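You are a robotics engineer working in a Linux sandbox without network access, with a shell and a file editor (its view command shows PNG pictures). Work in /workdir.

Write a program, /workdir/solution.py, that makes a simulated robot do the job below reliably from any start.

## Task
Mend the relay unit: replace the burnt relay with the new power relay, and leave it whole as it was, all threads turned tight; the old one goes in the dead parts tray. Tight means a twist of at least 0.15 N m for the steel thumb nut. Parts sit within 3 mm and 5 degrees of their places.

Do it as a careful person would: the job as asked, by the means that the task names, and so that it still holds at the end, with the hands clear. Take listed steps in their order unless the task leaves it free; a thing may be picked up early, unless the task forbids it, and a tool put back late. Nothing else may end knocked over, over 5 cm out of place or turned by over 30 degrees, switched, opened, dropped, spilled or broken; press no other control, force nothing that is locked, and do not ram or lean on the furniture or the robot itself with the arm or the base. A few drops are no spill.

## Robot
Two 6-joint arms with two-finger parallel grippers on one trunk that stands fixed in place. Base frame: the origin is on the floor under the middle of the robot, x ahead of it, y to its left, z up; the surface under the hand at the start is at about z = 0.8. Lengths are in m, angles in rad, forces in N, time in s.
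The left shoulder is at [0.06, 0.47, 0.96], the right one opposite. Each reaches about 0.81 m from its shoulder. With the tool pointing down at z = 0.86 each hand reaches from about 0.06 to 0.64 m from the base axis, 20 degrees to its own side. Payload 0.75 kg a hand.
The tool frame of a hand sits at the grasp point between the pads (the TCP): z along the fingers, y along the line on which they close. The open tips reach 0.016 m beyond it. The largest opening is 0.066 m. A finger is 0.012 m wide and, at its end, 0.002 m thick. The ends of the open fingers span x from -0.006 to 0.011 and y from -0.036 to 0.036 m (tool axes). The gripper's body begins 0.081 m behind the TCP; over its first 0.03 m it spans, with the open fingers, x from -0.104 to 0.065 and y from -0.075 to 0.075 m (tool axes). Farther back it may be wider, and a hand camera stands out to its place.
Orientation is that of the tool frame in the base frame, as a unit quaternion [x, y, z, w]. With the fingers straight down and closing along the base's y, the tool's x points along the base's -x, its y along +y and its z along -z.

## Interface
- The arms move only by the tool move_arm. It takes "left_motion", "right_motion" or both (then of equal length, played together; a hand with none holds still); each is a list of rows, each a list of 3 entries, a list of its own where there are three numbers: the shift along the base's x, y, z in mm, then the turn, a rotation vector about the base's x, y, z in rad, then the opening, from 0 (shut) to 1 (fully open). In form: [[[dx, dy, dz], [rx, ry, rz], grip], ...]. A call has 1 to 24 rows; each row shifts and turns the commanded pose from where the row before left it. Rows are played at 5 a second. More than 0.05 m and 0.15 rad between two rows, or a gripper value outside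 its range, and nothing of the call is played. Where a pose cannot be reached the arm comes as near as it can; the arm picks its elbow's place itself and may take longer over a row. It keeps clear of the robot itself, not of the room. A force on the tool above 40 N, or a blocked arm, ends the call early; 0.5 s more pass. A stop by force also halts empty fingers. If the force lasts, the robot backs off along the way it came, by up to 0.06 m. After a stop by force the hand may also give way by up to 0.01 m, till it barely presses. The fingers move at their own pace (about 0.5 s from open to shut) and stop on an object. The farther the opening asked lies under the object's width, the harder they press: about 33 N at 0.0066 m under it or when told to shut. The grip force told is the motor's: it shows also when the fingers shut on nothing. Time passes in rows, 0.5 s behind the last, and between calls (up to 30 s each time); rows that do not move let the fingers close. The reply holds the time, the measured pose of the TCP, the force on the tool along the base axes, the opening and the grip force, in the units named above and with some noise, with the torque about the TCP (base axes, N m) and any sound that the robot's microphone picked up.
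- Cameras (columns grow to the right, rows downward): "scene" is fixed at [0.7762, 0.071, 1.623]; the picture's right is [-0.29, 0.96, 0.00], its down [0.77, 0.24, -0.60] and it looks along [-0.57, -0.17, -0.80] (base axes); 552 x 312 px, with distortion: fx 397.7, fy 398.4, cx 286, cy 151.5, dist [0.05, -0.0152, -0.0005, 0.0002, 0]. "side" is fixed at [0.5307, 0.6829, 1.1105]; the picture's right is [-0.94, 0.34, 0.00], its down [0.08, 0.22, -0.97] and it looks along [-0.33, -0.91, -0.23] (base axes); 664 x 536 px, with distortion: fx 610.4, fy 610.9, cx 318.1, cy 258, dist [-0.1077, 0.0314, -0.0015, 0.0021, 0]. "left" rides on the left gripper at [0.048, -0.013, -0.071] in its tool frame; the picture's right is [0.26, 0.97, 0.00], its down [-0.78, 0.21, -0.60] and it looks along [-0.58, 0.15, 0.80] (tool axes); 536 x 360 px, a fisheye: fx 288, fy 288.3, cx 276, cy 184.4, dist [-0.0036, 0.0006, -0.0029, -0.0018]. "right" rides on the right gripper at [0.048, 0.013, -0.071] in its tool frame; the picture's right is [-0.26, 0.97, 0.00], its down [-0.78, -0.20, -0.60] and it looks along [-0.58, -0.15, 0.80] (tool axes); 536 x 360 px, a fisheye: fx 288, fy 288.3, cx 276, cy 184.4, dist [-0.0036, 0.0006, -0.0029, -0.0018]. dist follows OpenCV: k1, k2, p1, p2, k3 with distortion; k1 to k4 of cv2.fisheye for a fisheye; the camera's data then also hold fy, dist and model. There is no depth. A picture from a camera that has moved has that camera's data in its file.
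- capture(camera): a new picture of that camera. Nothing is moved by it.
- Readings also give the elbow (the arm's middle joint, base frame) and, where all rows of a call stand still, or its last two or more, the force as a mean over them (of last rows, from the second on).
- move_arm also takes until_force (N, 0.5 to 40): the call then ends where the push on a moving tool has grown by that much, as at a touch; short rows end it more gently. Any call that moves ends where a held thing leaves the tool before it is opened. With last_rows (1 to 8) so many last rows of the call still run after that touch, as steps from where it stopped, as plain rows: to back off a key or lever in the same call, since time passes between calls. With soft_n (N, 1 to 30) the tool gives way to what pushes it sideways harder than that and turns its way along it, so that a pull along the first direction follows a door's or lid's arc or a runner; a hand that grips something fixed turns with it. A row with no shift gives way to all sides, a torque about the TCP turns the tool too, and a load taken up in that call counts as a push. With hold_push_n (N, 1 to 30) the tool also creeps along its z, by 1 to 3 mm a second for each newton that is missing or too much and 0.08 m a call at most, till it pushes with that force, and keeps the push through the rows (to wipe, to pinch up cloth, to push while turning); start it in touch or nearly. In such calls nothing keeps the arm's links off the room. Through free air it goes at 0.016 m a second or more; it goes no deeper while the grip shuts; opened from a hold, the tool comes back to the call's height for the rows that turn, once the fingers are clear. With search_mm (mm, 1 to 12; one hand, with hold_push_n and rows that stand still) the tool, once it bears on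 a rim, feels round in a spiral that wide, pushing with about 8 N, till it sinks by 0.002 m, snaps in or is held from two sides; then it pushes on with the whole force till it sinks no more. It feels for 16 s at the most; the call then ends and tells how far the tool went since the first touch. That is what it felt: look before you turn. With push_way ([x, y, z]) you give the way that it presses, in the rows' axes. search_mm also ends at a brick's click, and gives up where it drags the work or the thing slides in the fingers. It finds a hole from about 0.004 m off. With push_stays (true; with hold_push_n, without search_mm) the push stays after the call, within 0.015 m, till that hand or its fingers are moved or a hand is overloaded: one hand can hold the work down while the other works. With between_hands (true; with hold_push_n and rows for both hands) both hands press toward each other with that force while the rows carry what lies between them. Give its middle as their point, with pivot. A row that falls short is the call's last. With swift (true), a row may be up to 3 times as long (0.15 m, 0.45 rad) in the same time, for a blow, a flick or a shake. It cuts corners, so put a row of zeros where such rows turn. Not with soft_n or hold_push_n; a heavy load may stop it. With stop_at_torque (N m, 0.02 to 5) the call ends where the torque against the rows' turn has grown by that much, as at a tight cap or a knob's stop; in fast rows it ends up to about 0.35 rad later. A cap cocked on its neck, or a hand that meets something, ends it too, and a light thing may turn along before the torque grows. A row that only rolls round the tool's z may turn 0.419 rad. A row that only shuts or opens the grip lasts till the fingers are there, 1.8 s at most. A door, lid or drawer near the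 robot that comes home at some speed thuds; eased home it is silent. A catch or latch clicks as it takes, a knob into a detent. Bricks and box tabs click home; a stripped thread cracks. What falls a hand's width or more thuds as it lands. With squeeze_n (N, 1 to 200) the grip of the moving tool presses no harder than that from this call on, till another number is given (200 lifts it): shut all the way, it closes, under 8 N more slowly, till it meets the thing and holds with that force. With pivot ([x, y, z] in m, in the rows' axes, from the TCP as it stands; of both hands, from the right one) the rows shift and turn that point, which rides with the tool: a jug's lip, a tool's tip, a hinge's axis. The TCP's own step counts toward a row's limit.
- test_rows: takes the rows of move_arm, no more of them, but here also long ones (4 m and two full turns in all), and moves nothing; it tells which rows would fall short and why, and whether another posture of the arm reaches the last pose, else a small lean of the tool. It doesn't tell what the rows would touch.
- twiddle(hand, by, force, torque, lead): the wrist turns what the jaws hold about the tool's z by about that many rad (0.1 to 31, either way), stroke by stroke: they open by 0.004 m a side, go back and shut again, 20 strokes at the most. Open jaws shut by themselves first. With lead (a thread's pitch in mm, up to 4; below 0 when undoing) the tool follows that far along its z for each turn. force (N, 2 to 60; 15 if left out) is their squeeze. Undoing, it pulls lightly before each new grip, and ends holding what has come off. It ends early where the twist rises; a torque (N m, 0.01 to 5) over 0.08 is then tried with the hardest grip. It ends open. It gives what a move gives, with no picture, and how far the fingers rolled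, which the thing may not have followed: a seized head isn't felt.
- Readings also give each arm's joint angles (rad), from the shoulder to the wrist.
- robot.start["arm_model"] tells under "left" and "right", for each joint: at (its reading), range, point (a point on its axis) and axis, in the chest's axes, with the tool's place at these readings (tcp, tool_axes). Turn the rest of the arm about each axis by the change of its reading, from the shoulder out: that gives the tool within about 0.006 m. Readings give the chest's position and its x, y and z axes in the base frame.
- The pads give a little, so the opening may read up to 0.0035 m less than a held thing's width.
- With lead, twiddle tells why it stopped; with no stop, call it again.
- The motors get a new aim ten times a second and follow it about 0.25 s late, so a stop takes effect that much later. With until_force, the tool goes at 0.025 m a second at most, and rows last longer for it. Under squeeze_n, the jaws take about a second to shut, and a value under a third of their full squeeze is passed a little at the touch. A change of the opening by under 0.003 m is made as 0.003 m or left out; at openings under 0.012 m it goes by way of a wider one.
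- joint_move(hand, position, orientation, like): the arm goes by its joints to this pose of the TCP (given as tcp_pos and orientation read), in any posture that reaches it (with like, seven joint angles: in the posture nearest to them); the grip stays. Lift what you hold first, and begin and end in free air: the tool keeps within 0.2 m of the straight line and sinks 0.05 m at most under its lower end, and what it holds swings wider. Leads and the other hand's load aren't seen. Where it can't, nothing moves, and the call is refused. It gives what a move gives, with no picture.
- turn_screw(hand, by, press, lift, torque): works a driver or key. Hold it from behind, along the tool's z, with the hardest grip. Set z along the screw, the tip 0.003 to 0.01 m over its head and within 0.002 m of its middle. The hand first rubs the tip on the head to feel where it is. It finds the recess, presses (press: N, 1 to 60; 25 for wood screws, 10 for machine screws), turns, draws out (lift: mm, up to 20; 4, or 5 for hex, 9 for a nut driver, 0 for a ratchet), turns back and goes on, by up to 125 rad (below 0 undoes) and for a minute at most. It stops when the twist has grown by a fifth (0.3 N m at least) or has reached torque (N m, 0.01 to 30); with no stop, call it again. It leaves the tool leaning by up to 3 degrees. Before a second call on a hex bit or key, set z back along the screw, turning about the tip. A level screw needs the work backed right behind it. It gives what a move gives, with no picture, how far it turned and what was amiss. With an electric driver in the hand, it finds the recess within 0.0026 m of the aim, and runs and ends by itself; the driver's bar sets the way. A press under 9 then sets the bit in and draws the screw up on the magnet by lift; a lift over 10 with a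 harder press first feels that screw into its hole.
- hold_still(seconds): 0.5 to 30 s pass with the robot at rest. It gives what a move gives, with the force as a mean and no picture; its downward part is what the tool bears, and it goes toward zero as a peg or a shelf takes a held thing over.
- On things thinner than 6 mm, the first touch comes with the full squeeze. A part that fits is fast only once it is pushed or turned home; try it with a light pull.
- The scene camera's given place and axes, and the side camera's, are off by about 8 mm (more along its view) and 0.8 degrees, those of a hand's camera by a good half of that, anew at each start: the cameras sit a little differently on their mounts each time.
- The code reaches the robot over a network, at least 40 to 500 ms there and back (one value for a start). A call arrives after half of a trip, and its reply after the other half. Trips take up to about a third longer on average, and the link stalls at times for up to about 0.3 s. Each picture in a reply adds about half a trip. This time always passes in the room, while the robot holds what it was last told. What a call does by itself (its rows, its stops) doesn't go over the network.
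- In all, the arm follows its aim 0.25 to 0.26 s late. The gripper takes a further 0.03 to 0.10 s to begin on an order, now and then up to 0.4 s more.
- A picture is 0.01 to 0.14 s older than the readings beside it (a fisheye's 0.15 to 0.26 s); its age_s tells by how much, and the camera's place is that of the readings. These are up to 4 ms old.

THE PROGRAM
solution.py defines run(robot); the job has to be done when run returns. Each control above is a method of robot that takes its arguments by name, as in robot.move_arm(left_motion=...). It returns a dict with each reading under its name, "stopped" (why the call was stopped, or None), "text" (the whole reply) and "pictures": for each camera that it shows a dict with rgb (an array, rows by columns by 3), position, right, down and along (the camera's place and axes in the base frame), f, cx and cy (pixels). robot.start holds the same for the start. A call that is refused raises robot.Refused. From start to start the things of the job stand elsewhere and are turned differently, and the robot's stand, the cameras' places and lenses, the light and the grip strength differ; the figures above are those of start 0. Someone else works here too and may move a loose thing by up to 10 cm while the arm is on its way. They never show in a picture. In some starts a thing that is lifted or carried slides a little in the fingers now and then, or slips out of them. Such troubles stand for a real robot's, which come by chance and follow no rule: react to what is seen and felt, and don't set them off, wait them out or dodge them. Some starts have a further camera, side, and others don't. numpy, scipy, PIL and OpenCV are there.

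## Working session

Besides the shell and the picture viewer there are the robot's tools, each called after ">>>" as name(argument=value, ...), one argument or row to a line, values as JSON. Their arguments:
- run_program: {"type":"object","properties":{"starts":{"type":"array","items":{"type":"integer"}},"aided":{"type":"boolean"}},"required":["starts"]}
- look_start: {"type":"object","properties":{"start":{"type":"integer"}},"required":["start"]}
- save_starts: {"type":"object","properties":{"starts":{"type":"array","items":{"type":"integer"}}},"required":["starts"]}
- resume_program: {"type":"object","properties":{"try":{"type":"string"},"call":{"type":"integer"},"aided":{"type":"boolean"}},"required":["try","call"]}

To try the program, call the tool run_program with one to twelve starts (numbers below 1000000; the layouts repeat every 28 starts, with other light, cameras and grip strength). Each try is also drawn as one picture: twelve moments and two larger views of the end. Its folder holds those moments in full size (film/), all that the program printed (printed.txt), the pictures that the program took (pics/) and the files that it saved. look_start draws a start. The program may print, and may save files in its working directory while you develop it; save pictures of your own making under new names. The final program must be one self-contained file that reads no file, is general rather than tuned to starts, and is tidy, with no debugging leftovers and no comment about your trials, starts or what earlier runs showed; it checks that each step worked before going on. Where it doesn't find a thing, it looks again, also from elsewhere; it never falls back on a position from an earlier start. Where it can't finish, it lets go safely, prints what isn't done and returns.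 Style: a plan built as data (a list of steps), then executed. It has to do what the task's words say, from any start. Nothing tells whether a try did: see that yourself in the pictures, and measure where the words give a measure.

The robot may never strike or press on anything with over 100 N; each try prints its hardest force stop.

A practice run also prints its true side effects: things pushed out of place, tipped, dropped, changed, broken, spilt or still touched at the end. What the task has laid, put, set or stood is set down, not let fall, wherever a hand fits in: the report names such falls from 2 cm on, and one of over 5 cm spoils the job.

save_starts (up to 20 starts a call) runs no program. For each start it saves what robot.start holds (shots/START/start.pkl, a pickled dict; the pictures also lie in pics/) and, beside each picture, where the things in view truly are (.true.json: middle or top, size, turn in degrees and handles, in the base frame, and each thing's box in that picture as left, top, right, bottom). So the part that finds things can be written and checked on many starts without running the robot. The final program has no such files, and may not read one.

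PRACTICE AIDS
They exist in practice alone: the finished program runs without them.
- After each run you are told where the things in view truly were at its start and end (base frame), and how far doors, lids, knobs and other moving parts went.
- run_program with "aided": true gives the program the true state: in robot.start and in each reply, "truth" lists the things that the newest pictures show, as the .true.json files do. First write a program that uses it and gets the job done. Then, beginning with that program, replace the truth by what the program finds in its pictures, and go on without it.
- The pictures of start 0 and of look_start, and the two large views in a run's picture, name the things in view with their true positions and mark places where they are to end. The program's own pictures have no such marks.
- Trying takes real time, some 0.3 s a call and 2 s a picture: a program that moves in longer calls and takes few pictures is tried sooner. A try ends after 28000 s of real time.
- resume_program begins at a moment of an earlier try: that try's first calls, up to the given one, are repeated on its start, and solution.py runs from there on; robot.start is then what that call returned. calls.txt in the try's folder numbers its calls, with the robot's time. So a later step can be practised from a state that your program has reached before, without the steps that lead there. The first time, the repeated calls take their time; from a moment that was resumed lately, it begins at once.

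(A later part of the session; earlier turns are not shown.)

>>> run_program(
  starts=[223,218,221,217,215,216,139,111,83,55],
  aided=true,
)

```text
start 223: the program ran to its end; ended at 1757 s after 1109 calls; force stops 0; side effects: none; picture: runs/061_start223/film.png
truly, at the start (base frame, m): relay unit middle [0.405, 0.0, 0.849], turned -108.0 degrees; unit cover middle [0.405, 0.0, 0.864], turned -108.0 degrees; power relay middle [0.38, -0.169, 0.814], turned -89.0 degrees; steel thumb nut middle [0.439, 0.063, 0.892], turned -108.0 degrees; steel thumb nut middle [0.394, -0.07, 0.892], turned -108.0 degrees; dead parts tray top [0.406, 0.22, 0.804], turned -117.0 degrees; dead parts tray middle [0.406, 0.22, 0.812], turned -117.0 degrees; relay holder middle [0.398, -0.235, 0.814], turned -95.0 degrees; jumper board middle [0.567, 0.117, 0.811], turned -73.0 degrees; edge connector adapter middle [0.55, 0.051, 0.804], turned -95.0 degrees; chip tester power switch middle [0.567, 0.444, 0.845], slid to 0.0 (shut 0.0, open 0.012); printer port bracket middle [0.627, 0.128, 0.813], turned -82.0 degrees; clear relay middle [0.598, 0.042, 0.812], turned -83.0 degrees; 20-pin memory chip marked 006 middle [0.554, 0.0, 0.805], turned -102.0 degrees; 20-pin memory chip marked 005 middle [0.564, -0.001, 0.805], turned -112.0 degrees; 16-pin memory chip middle [0.578, -0.004, 0.805], turned -98.0 degrees
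truly, at the end (base frame, m): relay unit middle [0.4, -0.001, 0.849], turned -106.0 degrees; unit cover middle [0.4, 0.0, 0.864], turned -106.0 degrees; power relay middle [0.372, 0.007, 0.855], turned -106.0 degrees; steel thumb nut middle [0.431, 0.063, 0.892], turned -96.0 degrees; steel thumb nut middle [0.391, -0.071, 0.892], turned -99.0 degrees; burnt relay middle [0.408, 0.225, 0.816], turned -126.0 degrees; dead parts tray top [0.406, 0.22, 0.804], turned -117.0 degrees; chip tester test key middle [0.568, 0.512, 0.84], slid to -0.0 (shut 0.0, open 0.002); chip tester power switch middle [0.567, 0.444, 0.845], slid to 0.0 (shut 0.0, open 0.012); aa battery middle [0.56, -0.533, 0.807], turned 0.0 degrees; aa battery middle [0.56, -0.505, 0.807], turned 0.0 degrees; aa battery middle [0.56, -0.477, 0.807], turned 0.0 degrees; chip tray middle [0.55, 0.66, 0.805], turned -90.0 degrees; test socket lid middle [0.613, 0.506, 0.853], turned to -0.0 degrees (shut 0.0, open 105.0); cell tester load key middle [0.568, -0.409, 0.828], slid to -0.0 (shut 0.0, open 0.002); chip tester middle [0.595, 0.47, 0.828], turned -90.0 degrees
truly, parts that move: chip tester power switch slides from 0 (shut) to 12 (open) mm: 0 at the start, 0 to 0 on the way, 0 at the end; cell tester load key slides from 0 (shut) to 2 (open) mm: -0 at the start, -0 to -0 on the way, -0 at the end; cell contact slider slides from 0 (shut) to 7 (open) mm: 0 at the start, 0 to 0 on the way, 0 at the end; chip tester test key slides from 0 (shut) to 2 (open) mm: -0 at the start, -0 to -0 on the way, -0 at the end; test socket lid turns from 0 (shut) to 105 (open) degrees: -0 at the start, -0 to -0 on the way, -0 at the end
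Done #1109 t1757

start 218: the program ran to its end; ended at 2087 s after 1392 calls; force stops 0; side effects: none; picture: runs/061_start218/film.png
truly, at the start (base frame, m): relay unit middle [0.447, -0.069, 0.849], turned -76.0 degrees; unit cover middle [0.447, -0.069, 0.864], turned -76.0 degrees; power relay middle [0.485, -0.31, 0.822], turned 98.0 degrees; steel thumb nut middle [0.442, 0.002, 0.892], turned -76.0 degrees; steel thumb nut middle [0.475, -0.134, 0.892], turned -76.0 degrees; dead parts tray top [0.46, 0.137, 0.804], turned -79.0 degrees; dead parts tray middle [0.46, 0.137, 0.812], turned -79.0 degrees; relay holder middle [0.504, -0.344, 0.814], turned -123.0 degrees
truly, at the end (base frame, m): relay unit middle [0.438, -0.076, 0.849], turned -74.0 degrees; unit cover middle [0.438, -0.076, 0.864], turned -74.0 degrees; power relay middle [0.411, -0.083, 0.855], turned -74.0 degrees; steel thumb nut middle [0.431, -0.005, 0.892], turned 26.0 degrees; steel thumb nut middle [0.469, -0.14, 0.892], turned -57.0 degrees; burnt relay middle [0.457, 0.139, 0.816], turned -131.0 degrees; dead parts tray top [0.46, 0.137, 0.804], turned -79.0 degrees; relay holder middle [0.504, -0.344, 0.814], turned -123.0 degrees; spare memory chip middle [0.624, 0.532, 0.806], turned -90.0 degrees; cell contact slider middle [0.65, -0.459, 0.839], slid to 0.0 (shut 0.0, open 0.007); chip tray middle [0.65, 0.56, 0.805], turned -90.0 degrees; aa battery middle [0.66, -0.633, 0.807], turned 0.0 degrees; chip tester test key middle [0.668, 0.412, 0.84], slid to -0.0 (shut 0.0, open 0.002)
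truly, parts that move: cell contact slider slides from 0 (shut) to 7 (open) mm: 0 at the start, 0 to 0 on the way, 0 at the end; chip tester test key slides from 0 (shut) to 2 (open) mm: -0 at the start, -0 to -0 on the way, -0 at the end; cell tester load key slides from 0 (shut) to 2 (open) mm: -0 at the start, -0 to -0 on the way, -0 at the end; chip tester power switch slides from 0 (shut) to 12 (open) mm: 0 at the start, 0 to 0 on the way, 0 at the end; test socket lid turns from 0 (shut) to 105 (open) degrees: -0 at the start, -0 to -0 on the way, -0 at the end; sprung cell contact slides from 0 (shut) to 4 (open) mm: -0 at the start, -0 to -0 on the way, -0 at the end
Could not take off the cover: the cover slipped out of the right hand.
Could not plug in the new relay: the new relay is not home.
Done #1392 t2087

start 221: the program ran to its end; ended at 1705 s after 1312 calls; force stops 0; side effects: none; picture: runs/061_start221/film.png
truly, at the start (base frame, m): relay unit middle [0.463, -0.056, 0.849], turned -61.0 degrees; unit cover middle [0.463, -0.056, 0.864], turned -61.0 degrees; power relay middle [0.526, -0.293, 0.822], turned 52.0 degrees; steel thumb nut middle [0.439, 0.011, 0.892], turned -61.0 degrees; steel thumb nut middle [0.507, -0.112, 0.892], turned -61.0 degrees; dead parts tray top [0.54, 0.215, 0.804], turned -97.0 degrees; dead parts tray middle [0.54, 0.215, 0.812], turned -97.0 degrees; relay holder middle [0.538, -0.253, 0.814], turned -63.0 degrees; jumper board middle [0.667, 0.067, 0.811], turned -73.0 degrees; edge connector adapter middle [0.65, 0.001, 0.804], turned -95.0 degrees
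truly, at the end (base frame, m): relay unit middle [0.457, -0.062, 0.849], turned -63.0 degrees; unit cover middle [0.457, -0.062, 0.864], turned -63.0 degrees; power relay middle [0.431, -0.075, 0.855], turned -63.0 degrees; steel thumb nut middle [0.436, 0.006, 0.892], turned -51.0 degrees; steel thumb nut middle [0.5, -0.119, 0.892], turned -59.0 degrees; burnt relay middle [0.537, 0.217, 0.816], turned -118.0 degrees; dead parts tray top [0.54, 0.215, 0.804], turned -97.0 degrees; chip tester test key middle [0.668, 0.462, 0.84], slid to -0.0 (shut 0.0, open 0.002); chip tray middle [0.65, 0.61, 0.805], turned -90.0 degrees; chip tester power switch middle [0.667, 0.394, 0.845], slid to 0.0 (shut 0.0, open 0.012); aa battery middle [0.66, -0.555, 0.807], turned 0.0 degrees; cell contact slider middle [0.65, -0.409, 0.839], slid to 0.0 (shut 0.0, open 0.007); aa battery middle [0.66, -0.583, 0.807], turned 0.0 degrees; aa battery middle [0.66, -0.527, 0.807], turned 0.0 degrees; test socket lid middle [0.713, 0.456, 0.853], turned to -0.0 degrees (shut 0.0, open 105.0)
truly, parts that move: cell contact slider slides from 0 (shut) to 7 (open) mm: 0 at the start, 0 to 0 on the way, 0 at the end; cell tester load key slides from 0 (shut) to 2 (open) mm: -0 at the start, -0 to -0 on the way, -0 at the end; chip tester test key slides from 0 (shut) to 2 (open) mm: -0 at the start, -0 to -0 on the way, -0 at the end; chip tester power switch slides from 0 (shut) to 12 (open) mm: 0 at the start, 0 to 0 on the way, 0 at the end; test socket lid turns from 0 (shut) to 105 (open) degrees: -0 at the start, -0 to -0 on the way, -0 at the end; sprung cell contact slides from 0 (shut) to 4 (open) mm: -0 at the start, -0 to -0 on the way, -0 at the end
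Could not stand the new relay up: the right fingers missed the new relay.
Done #1312 t1705

start 217: the program ran to its end; ended at 1868 s after 1221 calls; force stops 0; side effects: none; picture: runs/061_start217/film.png
truly, at the start (base frame, m): relay unit middle [0.438, -0.073, 0.849], turned -102.0 degrees; unit cover middle [0.438, -0.073, 0.864], turned -102.0 degrees; power relay middle [0.46, -0.309, 0.815], turned 18.0 degrees; steel thumb nut middle [0.464, -0.007, 0.892], turned -102.0 degrees; steel thumb nut middle [0.435, -0.144, 0.892], turned -102.0 degrees; dead parts tray top [0.45, 0.164, 0.804], turned -69.0 degrees; relay holder middle [0.408, -0.26, 0.814], turned -75.0 degrees; dead parts tray middle [0.45, 0.164, 0.812], turned -69.0 degrees; tin signal modulator middle [0.628, -0.143, 0.813], turned -98.0 degrees; red wire middle [0.631, -0.167, 0.803]; orange wire middle [0.639, -0.166, 0.805]; blue wire middle [0.64, -0.181, 0.804]; 20-pin memory chip marked 006 middle [0.604, -0.05, 0.805], turned -102.0 degrees; black wire middle [0.65, -0.172, 0.807]; black wire middle [0.652, -0.184, 0.808]; cell contact slider middle [0.6, -0.409, 0.839], slid to 0.0 (shut 0.0, open 0.007)
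truly, at the end (base frame, m): relay unit middle [0.423, -0.081, 0.849], turned -97.0 degrees; unit cover middle [0.424, -0.081, 0.864], turned -97.0 degrees; power relay middle [0.401, -0.03, 0.855], turned -97.0 degrees; power relay middle [0.396, -0.077, 0.855], turned -97.0 degrees; power relay middle [0.39, -0.125, 0.855], turned -97.0 degrees; steel thumb nut middle [0.444, -0.013, 0.892], turned 8.0 degrees; steel thumb nut middle [0.427, -0.152, 0.892], turned -85.0 degrees; burnt relay middle [0.446, 0.166, 0.816], turned -129.0 degrees; dead parts tray top [0.45, 0.164, 0.804], turned -69.0 degrees; spare memory chip middle [0.574, 0.582, 0.806], turned -90.0 degrees; spare memory chip middle [0.6, 0.582, 0.806], turned -98.0 degrees; chip tester test key middle [0.618, 0.462, 0.84], slid to -0.0 (shut 0.0, open 0.002); chip tray middle [0.6, 0.61, 0.805], turned -90.0 degrees; cell contact slider middle [0.6, -0.409, 0.839], slid to 0.0 (shut 0.0, open 0.007); aa battery middle [0.61, -0.555, 0.807], turned 0.0 degrees; aa battery middle [0.61, -0.527, 0.807], turned 0.0 degrees
truly, parts that move: cell contact slider slides from 0 (shut) to 7 (open) mm: 0 at the start, 0 to 0 on the way, 0 at the end; cell tester load key slides from 0 (shut) to 2 (open) mm: -0 at the start, -0 to -0 on the way, -0 at the end; chip tester test key slides from 0 (shut) to 2 (open) mm: -0 at the start, -0 to -0 on the way, -0 at the end; chip tester power switch slides from 0 (shut) to 12 (open) mm: 0 at the start, 0 to 0 on the way, 0 at the end; test socket lid turns from 0 (shut) to 105 (open) degrees: -0 at the start, -0 to -0 on the way, -0 at the end; sprung cell contact slides from 0 (shut) to 4 (open) mm: -0 at the start, -0 to -0 on the way, -0 at the end
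Could not plug in the new relay: the new relay is not home.
Done #1221 t1868

start 215: the program ran to its end; ended at 1454 s after 1116 calls; force stops 0; side effects: none; picture: runs/061_start215/film.png
truly, at the start (base frame, m): relay unit middle [0.456, -0.109, 0.849], turned -123.0 degrees; unit cover middle [0.456, -0.109, 0.864], turned -123.0 degrees; power relay middle [0.478, -0.334, 0.82], turned -108.0 degrees; steel thumb nut middle [0.504, -0.057, 0.892], turned -123.0 degrees; steel thumb nut middle [0.427, -0.174, 0.892], turned -123.0 degrees; dead parts tray top [0.499, 0.154, 0.804], turned -96.0 degrees; dead parts tray middle [0.499, 0.154, 0.812], turned -96.0 degrees; jumper board middle [0.667, 0.017, 0.811], turned -73.0 degrees; edge connector adapter middle [0.65, -0.049, 0.804], turned -95.0 degrees; 20-pin memory chip marked 006 middle [0.654, -0.1, 0.805], turned -102.0 degrees; 20-pin memory chip marked 005 middle [0.664, -0.101, 0.805], turned -112.0 degrees; clear relay middle [0.698, -0.058, 0.812], turned -83.0 degrees; 16-pin memory chip middle [0.678, -0.104, 0.805], turned -98.0 degrees; relay holder middle [0.53, -0.337, 0.814], turned -115.0 degrees; printer port bracket middle [0.727, 0.028, 0.813], turned -82.0 degrees
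truly, at the end (base frame, m): relay unit middle [0.453, -0.109, 0.849], turned -122.0 degrees; unit cover middle [0.452, -0.109, 0.864], turned -122.0 degrees; power relay middle [0.429, -0.095, 0.855], turned -122.0 degrees; power relay middle [0.404, -0.135, 0.855], turned -122.0 degrees; steel thumb nut middle [0.5, -0.056, 0.892], turned -85.0 degrees; steel thumb nut middle [0.426, -0.175, 0.892], turned -94.0 degrees; burnt relay middle [0.498, 0.156, 0.816], turned -125.0 degrees; dead parts tray top [0.499, 0.154, 0.804], turned -96.0 degrees; relay holder middle [0.53, -0.337, 0.814], turned -115.0 degrees; cell contact slider middle [0.65, -0.459, 0.839], slid to 0.0 (shut 0.0, open 0.007); spare memory chip middle [0.624, 0.532, 0.806], turned -90.0 degrees; cell tester load key middle [0.668, -0.509, 0.828], slid to -0.0 (shut 0.0, open 0.002); aa battery middle [0.66, -0.577, 0.807], turned 0.0 degrees; spare memory chip middle [0.65, 0.532, 0.806], turned -98.0 degrees; aa battery middle [0.66, -0.605, 0.807], turned 0.0 degrees; chip tray middle [0.65, 0.56, 0.805], turned -90.0 degrees
truly, parts that move: cell contact slider slides from 0 (shut) to 7 (open) mm: 0 at the start, 0 to 0 on the way, 0 at the end; cell tester load key slides from 0 (shut) to 2 (open) mm: -0 at the start, -0 to -0 on the way, -0 at the end; chip tester test key slides from 0 (shut) to 2 (open) mm: -0 at the start, -0 to -0 on the way, -0 at the end; chip tester power switch slides from 0 (shut) to 12 (open) mm: 0 at the start, 0 to 0 on the way, 0 at the end; test socket lid turns from 0 (shut) to 105 (open) degrees: -0 at the start, -0 to -0 on the way, -0 at the end; sprung cell contact slides from 0 (shut) to 4 (open) mm: -0 at the start, -0 to -0 on the way, -0 at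 the end
Done #1116 t1454

start 216: the program ran to its end; ended at 1527 s after 1131 calls; force stops 0; side effects: none; picture: runs/061_start216/film.png
truly, at the start (base frame, m): relay unit middle [0.377, -0.08, 0.849], turned -117.0 degrees; unit cover middle [0.377, -0.08, 0.864], turned -117.0 degrees; power relay middle [0.442, -0.296, 0.822], turned -106.0 degrees; steel thumb nut middle [0.42, -0.024, 0.892], turned -117.0 degrees; steel thumb nut middle [0.356, -0.148, 0.892], turned -117.0 degrees; dead parts tray top [0.416, 0.135, 0.804], turned -76.0 degrees; dead parts tray middle [0.416, 0.135, 0.812], turned -76.0 degrees; relay holder middle [0.444, -0.263, 0.814], turned -70.0 degrees; 20-pin memory chip marked 006 middle [0.554, -0.1, 0.805], turned -102.0 degrees; jumper board middle [0.567, 0.017, 0.811], turned -73.0 degrees; tin signal modulator middle [0.578, -0.193, 0.813], turned -98.0 degrees; 20-pin memory chip marked 005 middle [0.564, -0.101, 0.805], turned -112.0 degrees; edge connector adapter middle [0.55, -0.049, 0.804], turned -95.0 degrees; red wire middle [0.581, -0.217, 0.803]; 16-pin memory chip middle [0.578, -0.104, 0.805], turned -98.0 degrees; orange wire middle [0.589, -0.216, 0.805]
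truly, at the end (base frame, m): relay unit middle [0.376, -0.082, 0.849], turned -118.0 degrees; unit cover middle [0.376, -0.082, 0.864], turned -118.0 degrees; power relay middle [0.351, -0.069, 0.855], turned -118.0 degrees; steel thumb nut middle [0.419, -0.026, 0.892], turned -140.0 degrees; steel thumb nut middle [0.354, -0.149, 0.892], turned -113.0 degrees; burnt relay middle [0.413, 0.138, 0.816], turned -134.0 degrees; dead parts tray top [0.416, 0.135, 0.804], turned -76.0 degrees; spare memory chip middle [0.524, 0.532, 0.806], turned -90.0 degrees; cell contact slider middle [0.55, -0.459, 0.839], slid to 0.0 (shut 0.0, open 0.007); cell tester load key middle [0.568, -0.509, 0.828], slid to -0.0 (shut 0.0, open 0.002); spare memory chip middle [0.55, 0.532, 0.806], turned -98.0 degrees; chip tray middle [0.55, 0.56, 0.805], turned -90.0 degrees; aa battery middle [0.56, -0.577, 0.807], turned 0.0 degrees; aa battery middle [0.56, -0.605, 0.807], turned 0.0 degrees; aa battery middle [0.56, -0.633, 0.807], turned 0.0 degrees; cell tester middle [0.58, -0.485, 0.821], turned -90.0 degrees
truly, parts that move: cell contact slider slides from 0 (shut) to 7 (open) mm: 0 at the start, 0 to 0 on the way, 0 at the end; cell tester load key slides from 0 (shut) to 2 (open) mm: -0 at the start, -0 to -0 on the way, -0 at the end; chip tester test key slides from 0 (shut) to 2 (open) mm: -0 at the start, -0 to -0 on the way, -0 at the end; chip tester power switch slides from 0 (shut) to 12 (open) mm: 0 at the start, 0 to 0 on the way, 0 at the end; test socket lid turns from 0 (shut) to 105 (open) degrees: -0 at the start, -0 to -0 on the way, -0 at the end; sprung cell contact slides from 0 (shut) to 4 (open) mm: -0 at the start, -0 to -0 on the way, -0 at the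 end
Could not stand the new relay up: the right fingers missed the new relay.
Done #1131 t1527

start 139: the program ran to its end; ended at 1621 s after 1162 calls; force stops 0; side effects: none; picture: runs/061_start139/film.png
truly, at the start (base frame, m): relay unit middle [0.405, 0.0, 0.849], turned -108.0 degrees; unit cover middle [0.405, 0.0, 0.864], turned -108.0 degrees; power relay middle [0.38, -0.169, 0.814], turned -89.0 degrees; steel thumb nut middle [0.439, 0.063, 0.892], turned -108.0 degrees; steel thumb nut middle [0.394, -0.07, 0.892], turned -108.0 degrees; dead parts tray top [0.406, 0.22, 0.804], turned -117.0 degrees; dead parts tray middle [0.406, 0.22, 0.812], turned -117.0 degrees; relay holder middle [0.398, -0.235, 0.814], turned -95.0 degrees; jumper board middle [0.567, 0.117, 0.811], turned -73.0 degrees; tin signal modulator middle [0.578, -0.093, 0.813], turned -98.0 degrees; edge connector adapter middle [0.55, 0.051, 0.804], turned -95.0 degrees; red wire middle [0.581, -0.117, 0.803]; 20-pin memory chip marked 006 middle [0.554, 0.0, 0.805], turned -102.0 degrees; orange wire middle [0.589, -0.116, 0.805]; blue wire middle [0.59, -0.131, 0.804]; 20-pin memory chip marked 005 middle [0.564, -0.001, 0.805], turned -112.0 degrees
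truly, at the end (base frame, m): relay unit middle [0.398, -0.005, 0.849], turned -106.0 degrees; unit cover middle [0.398, -0.005, 0.864], turned -106.0 degrees; power relay middle [0.371, 0.002, 0.855], turned -106.0 degrees; steel thumb nut middle [0.429, 0.059, 0.892], turned -92.0 degrees; steel thumb nut middle [0.39, -0.076, 0.892], turned -90.0 degrees; burnt relay middle [0.405, 0.222, 0.816], turned -127.0 degrees; dead parts tray top [0.406, 0.22, 0.804], turned -117.0 degrees; chip tester power switch middle [0.567, 0.444, 0.845], slid to 0.0 (shut 0.0, open 0.012); aa battery middle [0.56, -0.533, 0.807], turned 0.0 degrees; aa battery middle [0.56, -0.505, 0.807], turned 0.0 degrees; aa battery middle [0.56, -0.477, 0.807], turned 0.0 degrees; chip tray middle [0.55, 0.66, 0.805], turned -90.0 degrees; test socket lid middle [0.613, 0.506, 0.853], turned to -0.0 degrees (shut 0.0, open 105.0); cell tester load key middle [0.568, -0.409, 0.828], slid to -0.0 (shut 0.0, open 0.002); cell contact slider middle [0.55, -0.359, 0.839], slid to 0.0 (shut 0.0, open 0.007); chip tester middle [0.595, 0.47, 0.828], turned -90.0 degrees
truly, parts that move: chip tester power switch slides from 0 (shut) to 12 (open) mm: 0 at the start, 0 to 0 on the way, 0 at the end; test socket lid turns from 0 (shut) to 105 (open) degrees: -0 at the start, -0 to -0 on the way, -0 at the end; cell tester load key slides from 0 (shut) to 2 (open) mm: -0 at the start, -0 to -0 on the way, -0 at the end; cell contact slider slides from 0 (shut) to 7 (open) mm: 0 at the start, 0 to 0 on the way, 0 at the end; chip tester test key slides from 0 (shut) to 2 (open) mm: -0 at the start, -0 to -0 on the way, -0 at the end
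Could not plug in the new relay: the new relay is not home.
Done #1162 t1621

start 111: the program ran to its end; ended at 1562 s after 1165 calls; force stops 0; side effects: none; picture: runs/061_start111/film.png
truly, at the start (base frame, m): relay unit middle [0.405, 0.0, 0.849], turned -108.0 degrees; unit cover middle [0.405, 0.0, 0.864], turned -108.0 degrees; power relay middle [0.38, -0.169, 0.814], turned -89.0 degrees; steel thumb nut middle [0.439, 0.063, 0.892], turned -108.0 degrees; steel thumb nut middle [0.394, -0.07, 0.892], turned -108.0 degrees; dead parts tray top [0.406, 0.22, 0.804], turned -117.0 degrees; dead parts tray middle [0.406, 0.22, 0.812], turned -117.0 degrees; relay holder middle [0.398, -0.235, 0.814], turned -95.0 degrees; jumper board middle [0.567, 0.117, 0.811], turned -73.0 degrees; tin signal modulator middle [0.578, -0.093, 0.813], turned -98.0 degrees; edge connector adapter middle [0.55, 0.051, 0.804], turned -95.0 degrees; red wire middle [0.581, -0.117, 0.803]; 20-pin memory chip marked 006 middle [0.554, 0.0, 0.805], turned -102.0 degrees; orange wire middle [0.589, -0.116, 0.805]; blue wire middle [0.59, -0.131, 0.804]; 20-pin memory chip marked 005 middle [0.564, -0.001, 0.805], turned -112.0 degrees
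truly, at the end (base frame, m): relay unit middle [0.402, -0.001, 0.849], turned -109.0 degrees; unit cover middle [0.402, -0.001, 0.864], turned -109.0 degrees; power relay middle [0.376, 0.008, 0.855], turned -109.0 degrees; steel thumb nut middle [0.436, 0.061, 0.892], turned -103.0 degrees; steel thumb nut middle [0.391, -0.071, 0.892], turned -95.0 degrees; burnt relay middle [0.41, 0.225, 0.816], turned -126.0 degrees; dead parts tray top [0.406, 0.22, 0.804], turned -117.0 degrees; spare memory chip middle [0.524, 0.632, 0.806], turned -90.0 degrees; chip tester test key middle [0.568, 0.512, 0.84], slid to -0.0 (shut 0.0, open 0.002); chip tester power switch middle [0.567, 0.444, 0.845], slid to 0.0 (shut 0.0, open 0.012); spare memory chip middle [0.55, 0.632, 0.806], turned -98.0 degrees; chip tray middle [0.55, 0.66, 0.805], turned -90.0 degrees; test socket lid middle [0.613, 0.506, 0.853], turned to -0.0 degrees (shut 0.0, open 105.0); spare memory chip middle [0.576, 0.632, 0.806], turned -82.0 degrees; chip tester middle [0.595, 0.47, 0.828], turned -90.0 degrees; cell contact slider middle [0.55, -0.359, 0.839], slid to 0.0 (shut 0.0, open 0.007)
truly, parts that move: chip tester test key slides from 0 (shut) to 2 (open) mm: -0 at the start, -0 to -0 on the way, -0 at the end; chip tester power switch slides from 0 (shut) to 12 (open) mm: 0 at the start, 0 to 0 on the way, 0 at the end; test socket lid turns from 0 (shut) to 105 (open) degrees: -0 at the start, -0 to -0 on the way, -0 at the end; cell contact slider slides from 0 (shut) to 7 (open) mm: 0 at the start, 0 to 0 on the way, 0 at the end; cell tester load key slides from 0 (shut) to 2 (open) mm: -0 at the start, -0 to -0 on the way, -0 at the end
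Could not stand the new relay up: the right fingers missed the new relay.
Done #1165 t1562

start 83: the program ran to its end; ended at 1464 s after 1057 calls; force stops 0; side effects: none; picture: runs/061_start83/film.png
truly, at the start (base frame, m): relay unit middle [0.405, 0.0, 0.849], turned -108.0 degrees; unit cover middle [0.405, 0.0, 0.864], turned -108.0 degrees; power relay middle [0.38, -0.169, 0.814], turned -89.0 degrees; steel thumb nut middle [0.439, 0.063, 0.892], turned -108.0 degrees; steel thumb nut middle [0.394, -0.07, 0.892], turned -108.0 degrees; dead parts tray top [0.406, 0.22, 0.804], turned -117.0 degrees; dead parts tray middle [0.406, 0.22, 0.812], turned -117.0 degrees; relay holder middle [0.398, -0.235, 0.814], turned -95.0 degrees; 20-pin memory chip marked 006 middle [0.554, 0.0, 0.805], turned -102.0 degrees; jumper board middle [0.567, 0.117, 0.811], turned -73.0 degrees; edge connector adapter middle [0.55, 0.051, 0.804], turned -95.0 degrees; tin signal modulator middle [0.578, -0.093, 0.813], turned -98.0 degrees; 20-pin memory chip marked 005 middle [0.564, -0.001, 0.805], turned -112.0 degrees; red wire middle [0.581, -0.117, 0.803]; 16-pin memory chip middle [0.578, -0.004, 0.805], turned -98.0 degrees; orange wire middle [0.589, -0.116, 0.805]
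truly, at the end (base frame, m): relay unit middle [0.402, 0.001, 0.849], turned -106.0 degrees; unit cover middle [0.402, 0.001, 0.864], turned -106.0 degrees; power relay middle [0.375, 0.009, 0.855], turned -106.0 degrees; steel thumb nut middle [0.433, 0.065, 0.892], turned -90.0 degrees; steel thumb nut middle [0.394, -0.07, 0.892], turned -90.0 degrees; burnt relay middle [0.406, 0.227, 0.816], turned -126.0 degrees; dead parts tray top [0.406, 0.22, 0.804], turned -117.0 degrees; chip tester test key middle [0.568, 0.512, 0.84], slid to -0.0 (shut 0.0, open 0.002); chip tester power switch middle [0.567, 0.444, 0.845], slid to 0.0 (shut 0.0, open 0.012); aa battery middle [0.56, -0.533, 0.807], turned 0.0 degrees; spare memory chip middle [0.55, 0.632, 0.806], turned -98.0 degrees; aa battery middle [0.56, -0.505, 0.807], turned 0.0 degrees; aa battery middle [0.56, -0.477, 0.807], turned 0.0 degrees; chip tray middle [0.55, 0.66, 0.805], turned -90.0 degrees; test socket lid middle [0.613, 0.506, 0.853], turned to -0.0 degrees (shut 0.0, open 105.0); cell tester load key middle [0.568, -0.409, 0.828], slid to -0.0 (shut 0.0, open 0.002)
truly, parts that move: cell tester load key slides from 0 (shut) to 2 (open) mm: -0 at the start, -0 to -0 on the way, -0 at the end; cell contact slider slides from 0 (shut) to 7 (open) mm: 0 at the start, 0 to 0 on the way, 0 at the end; chip tester test key slides from 0 (shut) to 2 (open) mm: -0 at the start, -0 to -0 on the way, -0 at the end; chip tester power switch slides from 0 (shut) to 12 (open) mm: 0 at the start, 0 to 0 on the way, 0 at the end; test socket lid turns from 0 (shut) to 105 (open) degrees: -0 at the start, -0 to -0 on the way, -0 at the end
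Done #1057 t1464

start 55: the program ran to its end; ended at 431 s after 236 calls; force stops 0; side effects: none; picture: runs/061_start55/film.png
truly, at the start (base frame, m): relay unit middle [0.405, 0.0, 0.849], turned -108.0 degrees; unit cover middle [0.405, 0.0, 0.864], turned -108.0 degrees; power relay middle [0.38, -0.169, 0.814], turned -89.0 degrees; steel thumb nut middle [0.439, 0.063, 0.892], turned -108.0 degrees; steel thumb nut middle [0.394, -0.07, 0.892], turned -108.0 degrees; dead parts tray top [0.406, 0.22, 0.804], turned -117.0 degrees; relay holder middle [0.398, -0.235, 0.814], turned -95.0 degrees; dead parts tray middle [0.406, 0.22, 0.812], turned -117.0 degrees; tin signal modulator middle [0.578, -0.093, 0.813], turned -98.0 degrees; red wire middle [0.581, -0.117, 0.803]; orange wire middle [0.589, -0.116, 0.805]; blue wire middle [0.59, -0.131, 0.804]; 20-pin memory chip marked 006 middle [0.554, 0.0, 0.805], turned -102.0 degrees; black wire middle [0.601, -0.122, 0.807]; 20-pin memory chip marked 005 middle [0.564, -0.001, 0.805], turned -112.0 degrees; black wire middle [0.602, -0.134, 0.808]
truly, at the end (base frame, m): relay unit middle [0.405, 0.0, 0.849], turned -108.0 degrees; unit cover middle [0.405, 0.0, 0.864], turned -108.0 degrees; power relay middle [0.38, -0.169, 0.814], turned -89.0 degrees; steel thumb nut middle [0.439, 0.063, 0.892], turned -108.0 degrees; steel thumb nut middle [0.394, -0.07, 0.892], turned -108.0 degrees; dead parts tray top [0.406, 0.22, 0.804], turned -117.0 degrees; chip tester test key middle [0.568, 0.512, 0.84], slid to -0.0 (shut 0.0, open 0.002); chip tester power switch middle [0.567, 0.444, 0.845], slid to 0.0 (shut 0.0, open 0.012); chip tray middle [0.55, 0.66, 0.805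], turned -90.0 degrees; test socket lid middle [0.613, 0.506, 0.853], turned to -0.0 degrees (shut 0.0, open 105.0); cell tester load key middle [0.568, -0.409, 0.828], slid to -0.0 (shut 0.0, open 0.002); cell contact slider middle [0.55, -0.359, 0.839], slid to 0.0 (shut 0.0, open 0.007); chip tester middle [0.595, 0.47, 0.828], turned -90.0 degrees; solder reel middle [0.545, -0.735, 0.812], turned -82.0 degrees; cell tester middle [0.58, -0.385, 0.821], turned -90.0 degrees; relay holder middle [0.398, -0.235, 0.814], turned -95.0 degrees
truly, parts that move: chip tester test key slides from 0 (shut) to 2 (open) mm: -0 at the start, -0 to -0 on the way, -0 at the end; chip tester power switch slides from 0 (shut) to 12 (open) mm: 0 at the start, 0 to 0 on the way, 0 at the end; test socket lid turns from 0 (shut) to 105 (open) degrees: -0 at the start, -0 to -0 on the way, -0 at the end; cell contact slider slides from 0 (shut) to 7 (open) mm: 0 at the start, 0 to 0 on the way, 0 at the end; cell tester load key slides from 0 (shut) to 2 (open) mm: -0 at the start, -0 to -0 on the way, -0 at the end
Could not find the unit and calibrate the hands: the left camera does not show the unit where it was.
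Could not find the unit and calibrate the hands: the left camera does not show the unit where it was.
Could not find the unit and calibrate the hands: the left camera does not show the unit where it was.
Could not find the unit and calibrate the hands: the left camera does not show the unit where it was.
Could not find the unit and calibrate the hands: the left camera does not show the unit where it was.
Could not find the unit and calibrate the hands: the left camera does not show the unit where it was.
Not done: find the unit and calibrate the hands
```

```bash
cd /workdir; cat runs/061_start55/log.txt | head -60; ls runs/061_start55 runs/061_start55/pics | head -80; cat src/d_cal.py
```

```text
STEP 0 find the unit and calibrate the hands #0 t0
  cal right [-0.01 -0.05 -0.02  0.92 -0.03  2.42] [402.7 1.5 800.0] -108.4 T[405 0 849 y-108.0 t0] #21 t36
PRINT #40 t71 Could not find the unit and calibrate the hands: the left camera does not show the unit where it was. w None
  cal right [-0.02 -0.06 -0.04  0.96 -0.2   2.24] [403.3 2.1 800.0] -108.2 T[405 0 849 y-108.0 t0] #60 t106
PRINT #79 t141 Could not find the unit and calibrate the hands: the left camera does not show the unit where it was. w None
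  cal right [-0.01 -0.06 -0.02  0.91  0.03  2.44] [402.6 1.1 800.0] -108.4 T[405 0 849 y-108.0 t0] #99 t176
PRINT #118 t212 Could not find the unit and calibrate the hands: the left camera does not show the unit where it was. w None
  cal right [-0.01 -0.06 -0.02  0.87 -0.03  2.43] [402.9 1.3 800.0] -108.3 T[405 0 849 y-108.0 t0] #138 t246
PRINT #157 t282 Could not find the unit and calibrate the hands: the left camera does not show the unit where it was. w None
  cal right [ 0.   -0.04 -0.04  0.93  0.01  2.49] [402.5 1.4 800.0] -108.4 T[405 0 849 y-108.0 t0] #177 t318
PRINT #196 t353 Could not find the unit and calibrate the hands: the left camera does not show the unit where it was. w None
  cal right [-0.01 -0.04 -0.03  0.92  0.    2.43] [402.7 1.3 800.0] -108.4 T[405 0 849 y-108.0 t0] #216 t389
PRINT #235 t424 Could not find the unit and calibrate the hands: the left camera does not show the unit where it was. w None
PRINT #236 t431 Not done: find the unit and calibrate the hands w None
runs/061_start55:
c00.pkl
calls.txt
film
film.png
log.txt
pics
printed.txt
solution.py

runs/061_start55/pics:
000_left.json
000_left.png
000_right.json
000_right.png
000_scene.json
000_scene.png
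000_side.json
000_side.png
004_scene.json
004_scene.png
008_right.json
008_right.png
011_right.json
011_right.png
015_right.json
015_right.png
019_right.json
019_right.png
022_right.json
022_right.png
026_right.json
026_right.png
031_left.json
031_left.png
035_left.json
035_left.png
039_left.json
039_left.png
043_left.json
043_left.png
046_left.json
046_left.png
050_left.json
050_left.png
053_scene.json
053_scene.png
057_right.json
057_right.png
060_right.json
060_right.png
064_right.json
064_right.png
068_right.json
068_right.png
071_right.json
071_right.png
075_right.json
075_right.png
080_left.json
080_left.png
084_left.json
084_left.png
088_left.json
088_left.png
091_left.json
091_left.png
095_left.json
095_left.png
098_left.json
098_left.png
101_scene.json
101_scene.png
104_right.json
104_right.png
108_right.json
108_right.png
111_right.json
111_right.png
115_right.json


# ---------------------------------------------------------------- calibration

def calibrate(arm, mount, sightings, anchor):
    """Fits the joint offsets and the camera's turn to sightings of the standing unit.

    A sighting is (joint readings, the unit's pose in the camera's frame).
    Returns the unit's pose and how far off each sighting is, in standard errors.
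    """
    tips, top = shift(0.004, 0, 0.008), shift(z=0.07)
    spread = [0.01, 0.006, 0.006, 0.05, 0.03, 0.05] + [0.0003] * 3 + [0.005] * 3 + [0.03, 0.03, 0.03]

    def unpack(x):
        return (x[:6], tips @ moved(np.eye(4), x[6:12]) @ inv(tips) @ mount,
                anchor @ pose(spin(x[14]), [x[12], x[13], 0]))

    def misses(x):
        offsets, new_mount, place = unpack(x)
        rows = [gap(place @ top, arm.chain(q + offsets)[0] @ new_mount @ seen @ top)
                / ([0.0007] * 3 + [0.004] * 3) for q, seen in sightings]
        return np.r_[np.ravel(rows), x / spread]

    x = np.r_[arm.offsets, np.zeros(9)]
    result = least_squares(misses, x, loss="soft_l1", x_scale=0.01, max_nfev=25)
    arm.offsets, arm.mount, place = unpack(result.x)
    return place, np.abs(result.fun[:-15]).reshape(-1, 6).max(1)


def learn_arm(arm, shots, shape, anchor):
    """Calibrates an arm on its pictures of the closed unit; returns the unit's pose."""
    mount, score = find_mount(shots, arm.read_mount)
    if score < 0.6:
        raise Trouble(f"the {arm.hand} camera does not show the fingers clearly")
    arm.mount, arm.bias, place = mount, np.eye(4), anchor
    for rough in (True, False):
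        sightings = []
        for shot in map(arm.place, shots):
            guesses = [inv(shot.pose) @ place]
            for _ in range(2 if rough else 1):
                guesses.append(align_cover(shot, guesses[-1]))
            fit = best_fit(shape, [(shot, np.eye(4))], guesses, [0.02] * 3 + [0.2] * 3, (10, 6, 4, 2.5, 2))
            if fit.score > 0.65:
                sightings.append((shot.joints, fit.pose))
        if len(sightings) < (2 if rough else 4):
            raise Trouble(f"the {arm.hand} camera does not show the unit where it was")
        place, errors = calibrate(arm, mount, sightings, anchor)
    while errors.max() > 4:
        if len(sightings) == 4:
            raise Trouble(f"the {arm.hand} camera's views of the unit disagree")
        del sightings[errors.argmax()]
        place, errors = calibrate(arm, mount, sightings, anchor)
    return place
```

```bash
cd /workdir; for s in 218 217 216 215; do echo == $s; awk '/STEP 15/,/STEP 16/' runs/061_start$s/log.txt | grep -E "stroke|from yaw|proud" | paste - - | cut -c1-170; done; cat dev/lib.py
```

```text
== 218
   stroke 5.1 5.50 False to 5.49 err [2.5 -1.2 -2.2] #1266 t1896	   from yaw -127
   stroke 4.3 5.50 False to 5.50 err [2.3 -1.4 -1.7] #1275 t1911	   from yaw -176
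   stroke 3.4 5.50 False to 5.50 err [1.0 0.0 0.3] #1286 t1928	   from yaw 153
   stroke 2.5 5.50 False to 5.50 err [0.6 0.9 -1.3] #1294 t1944	   from yaw 123
   stroke 1.6 5.50 False to 5.49 err [-1.0 -1.4 0.8] #1305 t1962	   from yaw 90
   stroke 0.8 5.50 False to 5.50 err [-0.3 -0.8 -2.0] #1318 t1984	   from yaw 54
   stroke 0.1 4.14 False to 4.15 err [-1.6 0.1 2.7] #1326 t1998	   from yaw 3
   stroke 0.0 0.50 False to 0.50 err [0.5 1.6 -1.8] #1335 t2013	   from yaw -125
   stroke 0.0 0.50 True to 0.20 err [-0.2 1.1 -2.0] #1342 t2023	   from yaw -109
   stroke 0.0 0.50 True to 0.15 err [0.3 -0.4 -1.6] #1357 t2040	   from yaw -103
   stroke 0.0 0.50 True to 0.15 err [0.0 1.2 0.8] #1368 t2053	   from yaw -102
   stroke 0.0 0.45 False to 0.45 err [0.7 -1.7 0.3] #1378 t2066	   from yaw -102
   stroke 0.0 0.45 False to 0.45 err [0.3 0.1 0.2] #1386 t2076	   from yaw -100
  proud p171 thumb nut [0.4 -0.3 -0.5] 0.69/61 T[431 -5 892 y26.0 t0]	   from yaw -100
== 217
   stroke 5.1 5.50 False to 5.50 err [-1.7 -0.7 0.3] #1085 t1652	   from yaw -134
   stroke 4.3 5.50 False to 5.50 err [-2.3 -2.2 2.0] #1100 t1676	   from yaw 175
   stroke 3.4 5.50 False to 5.50 err [1.4 -1.4 -4.8] #1111 t1695	   from yaw 140
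   stroke 2.5 5.50 False to 5.50 err [0.8 2.5 0.2] #1119 t1710	   from yaw 88
   stroke 1.6 5.50 False to 5.49 err [1.4 0.7 3.8] #1127 t1725	   from yaw 54
   stroke 0.8 5.50 False to 5.50 err [1.8 0.2 -1.1] #1137 t1744	   from yaw 12
   stroke 0.1 4.16 False to 4.17 err [-0.1 -1.2 -0.0] #1151 t1765	   from yaw -34
   stroke 0.0 0.50 False to 0.50 err [-0.1 1.5 3.0] #1163 t1785	   from yaw -161
   stroke 0.0 0.50 False to 0.51 err [-1.8 -0.4 4.1] #1175 t1803	   from yaw -133
   stroke 0.0 0.50 True to 0.05 err [0.9 0.7 -1.8] #1186 t1817	   from yaw -118
   stroke 0.0 0.50 True to 0.06 err [0.6 0.0 -1.4] #1193 t1826	   from yaw -114
   stroke 0.0 0.50 True to 0.16 err [0.1 -0.8 -0.7] #1200 t1835	   from yaw -113
   stroke 0.0 0.45 False to 0.45 err [2.0 0.1 0.2] #1206 t1844	   from yaw -110
   stroke 0.0 0.45 False to 0.44 err [1.2 0.1 5.3] #1216 t1858	   from yaw -106
  proud p140 thumb nut [0.3 0.1 -0.4] 0.64/56 T[444 -13 892 y8.0 t0]	   from yaw -105
== 216
   stroke 5.1 5.50 False to 5.49 err [-0.4 -1.0 0.9] #979 t1320	   from yaw -35
   stroke 4.3 5.50 False to 5.50 err [0.4 1.4 0.2] #987 t1333	   from yaw -85
   stroke 3.4 5.50 False to 5.50 err [0.6 -0.2 0.8] #998 t1350	   from yaw -130
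   stroke 2.5 5.50 False to 5.50 err [-0.1 -0.3 -0.5] #1007 t1367	   from yaw -177
   stroke 1.6 5.50 False to 5.51 err [-0.6 -0.0 6.8] #1020 t1384	   from yaw 135
   stroke 0.8 5.50 False to 5.50 err [0.9 1.9 -0.4] #1028 t1398	   from yaw 92
   stroke 0.1 4.15 False to 4.15 err [1.0 1.1 -0.4] #1037 t1410	   from yaw 42
   stroke 0.0 0.50 False to 0.49 err [-0.9 -0.4 1.6] #1048 t1424	   from yaw -80
   stroke 0.0 0.50 False to 0.49 err [-0.1 -1.3 0.3] #1058 t1437	   from yaw -52
   stroke 0.0 0.50 False to 0.50 err [1.0 1.2 -2.3] #1073 t1454	   from yaw -23
   stroke 0.0 0.50 False to 0.51 err [1.5 2.4 -0.5] #1079 t1464	   from yaw 6
   stroke 0.0 0.50 True to 0.20 err [0.3 -1.0 -3.4] #1088 t1475	   from yaw 19
   stroke 0.0 0.50 True to 0.21 err [-0.1 0.3 -0.3] #1098 t1486	   from yaw 20
   stroke 0.0 0.50 True to 0.21 err [-0.7 -1.3 -2.5] #1107 t1496	   from yaw 20
   stroke 0.0 0.45 False to 0.44 err [-0.6 -0.0 -0.8] #1116 t1507	   from yaw 20
   stroke 0.0 0.45 False to 0.44 err [-0.1 -1.9 0.1] #1125 t1517	   from yaw 22
  proud p140 thumb nut [0.4 -0.0 -0.2] 0.76/67 T[419 -26 892 y-140.0 t0]	   from yaw 22
== 215
   stroke 5.1 5.50 False to 5.50 err [-0.2 0.7 -1.7] #981 t1264	   from yaw -87
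   stroke 4.3 5.50 False to 5.50 err [1.3 0.6 0.3] #994 t1282	   from yaw -142
   stroke 3.4 5.50 False to 5.49 err [1.8 0.8 -5.5] #1002 t1296	   from yaw -172
   stroke 2.5 5.50 False to 5.50 err [0.1 -0.7 1.2] #1011 t1311	   from yaw 157
   stroke 1.6 5.50 False to 5.50 err [-0.6 -1.1 0.3] #1020 t1326	   from yaw 125
   stroke 0.8 5.50 False to 5.49 err [-0.7 -1.4 0.6] #1030 t1342	   from yaw 83
   stroke 0.1 4.17 False to 4.17 err [1.9 -0.9 -0.8] #1039 t1356	   from yaw 38
   stroke 0.0 0.50 False to 0.49 err [0.0 -0.1 -0.8] #1045 t1367	   from yaw -91
   stroke 0.0 0.50 True to 0.18 err [0.1 -0.6 -1.7] #1057 t1380	   from yaw -71
   stroke 0.0 0.50 False to 0.50 err [-1.4 1.6 -1.0] #1063 t1389	   from yaw -66
   stroke 0.0 0.50 True to 0.19 err [-2.7 -1.9 1.8] #1074 t1402	   from yaw -53
   stroke 0.0 0.50 False to 0.51 err [-0.1 4.2 -0.7] #1081 t1412	   from yaw -53
   stroke 0.0 0.50 True to 0.17 err [0.4 -2.1 1.7] #1094 t1426	   from yaw -44
   stroke 0.0 0.45 False to 0.45 err [-0.7 0.2 1.9] #1100 t1433	   from yaw -38
   stroke 0.0 0.45 False to 0.45 err [2.0 2.0 -0.3] #1109 t1444	   from yaw -37
  proud p131 thumb nut [0.9 0.2 -0.3] 0.83/74 T[500 -56 892 y-85.0 t0]	   from yaw -37
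import glob,os,pickle,sys
_cwd=os.getcwd(); os.chdir('/tmp')
for f in sorted(glob.glob('/workdir/src/[a-y]_*.py'))+['/workdir/dev/dbg.py']: exec(compile(open(f).read(),f,'exec'))
os.chdir(_cwd)
def pic(path):
    s=Picture.__new__(Picture); s.__dict__.update(pickle.load(open('/workdir/runs/'+path+'.pkl','rb'))['d'])
    s.smooth=cv2.GaussianBlur(s.rgb.astype(np.float32),(0,0),0.6); s.__dict__.setdefault('grey',np.zeros(3))
    if s.hidden.ndim==1: s.hidden=np.unpackbits(s.hidden)[:s.rgb[...,0].size].reshape(s.rgb.shape[:2])>0
    return s
def sheet(ims,n,f='/workdir/v/a.png'):
    ims=list(ims); H=max(i.shape[0] for i in ims); W=max(i.shape[1] for i in ims)
    ims=[np.pad(i,((0,H-i.shape[0]),(0,W-i.shape[1]),(0,0))) for i in ims]
    while len(ims)%n: ims.append(np.zeros_like(ims[0]))
    cv2.imwrite(f,np.ascontiguousarray(np.vstack([np.hstack(ims[i:i+n]) for i in range(0,len(ims),n)])[...,::-1]))
def ortho(s,T,z,x0,x1,y0,y1,sc=5,gam=0.7,grid=10):
    X,Y=np.meshgrid(np.arange(x0,x1,1/sc),np.arange(y1,y0,-1/sc))
    uv=s.pixels(apply(T,np.stack([X,Y,X*0+z],-1)*MM)).astype(np.float32)
    im=cv2.remap((255*(s.rgb/255.)**gam).astype(np.uint8),uv[...,0],uv[...,1],cv2.INTER_CUBIC)
    if grid:
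        for x in range(int(np.ceil(x0/grid))*grid,int(x1),grid):
            for y in range(int(np.ceil(y0/grid))*grid,int(y1),grid): cv2.circle(im,(int((x-x0)*sc),int((y1-y)*sc)),2 if x==0 or y==0 else 1,(255,0,255),-1)
    return im
class Fixed(Shape):
    cnt=None
    def add(self,p,w):
        self.n=getattr(self,'n',[])+[len(p)]; return Shape.add(self,p,w)
    def line(self,a,b):
        if self.cnt is None: return Shape.line(self,a,b)
        a,way=np.array(a,float),np.subtract(b,a); trim=min(1/norm(way),0.25); sh=np.linspace(trim,1-trim,self.cnt[len(getattr(self,'n',[]))])[:,None]
        return self.add(a+sh*way,way+0*sh)
    def ring(self,x,y,z,r):
        if self.cnt is None: return Shape.ring(self,x,y,z,r)
        a=np.linspace(0,2*np.pi,self.cnt[len(getattr(self,'n',[]))],endpoint=False); sp=np.c_[np.cos(a),np.sin(a),0*a]
        return self.add([x,y,z]+r*sp,np.cross(UP,sp))
def bundle(make,par,obs,step=2,reaches=(6,5,4,3,2,2,2),free=None,prior=2.,spread=[0.001]*3+[0.004]*3):
    """obs: [pic, T(thing in base)]"""
    def mk(p,cnt):
        m=Fixed(step); m.cnt=cnt; make(m,p); return m
    cnt=mk(par,None).n; names=free or list(par); par=dict(par); par0=dict(par); G0=[o[1].copy() for o in obs]
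    for reach in reaches:
        m=mk(par,cnt); dP=[(mk({**par,k:par[k]+0.01},cnt).points-m.points)/0.01 for k in names]
        H=np.eye(len(names))*0.1/prior**2; b=H@np.array([par[k]-par0[k] for k in names]); sc=[]
        for o,g in zip(obs,G0):
            s=o[0]; f=Fit(m,[(s,s.pose)],g if reach>3 else o[1],spread,(reach,reach)); o[1]=f.pose; T=inv(s.pose)@f.pose; sc.append(f.score)
            i,px,n=outline(s,m,T); off,st=s.edges(px,n,reach); r,J=f.misses(np.eye(4),s,inv(s.pose),m.points[i],n,px+n*off[:,None])
            w=np.clip(st/8-0.4,0,1)/(1+(r/max(0.35*reach,0.6))**2)**2
            K=np.stack([(d[i]*J[:,:3]).sum(1) for d in dP],1); W=np.diag(0.25/np.square(spread))
            A=J.T@(J*w[:,None])+W; Bm=J.T@(K*w[:,None]); e=gap(np.eye(4),inv(g)@f.pose)
            H+=K.T@(K*w[:,None])-Bm.T@np.linalg.solve(A,Bm); b+=K.T@(w*r)-Bm.T@np.linalg.solve(A,J.T@(w*r)+W@e)
        x=-np.linalg.solve(H,b)
        for k,v in zip(names,x): par[k]+=v
    sd=0.4*np.sqrt(np.diag(inv(H)))
    print(np.round(sc,2),' '.join('%s=%.2f(%.2f)'%(k,par[k],s_) for k,s_ in zip(names,sd)))
    return par,mk(par,cnt)
```

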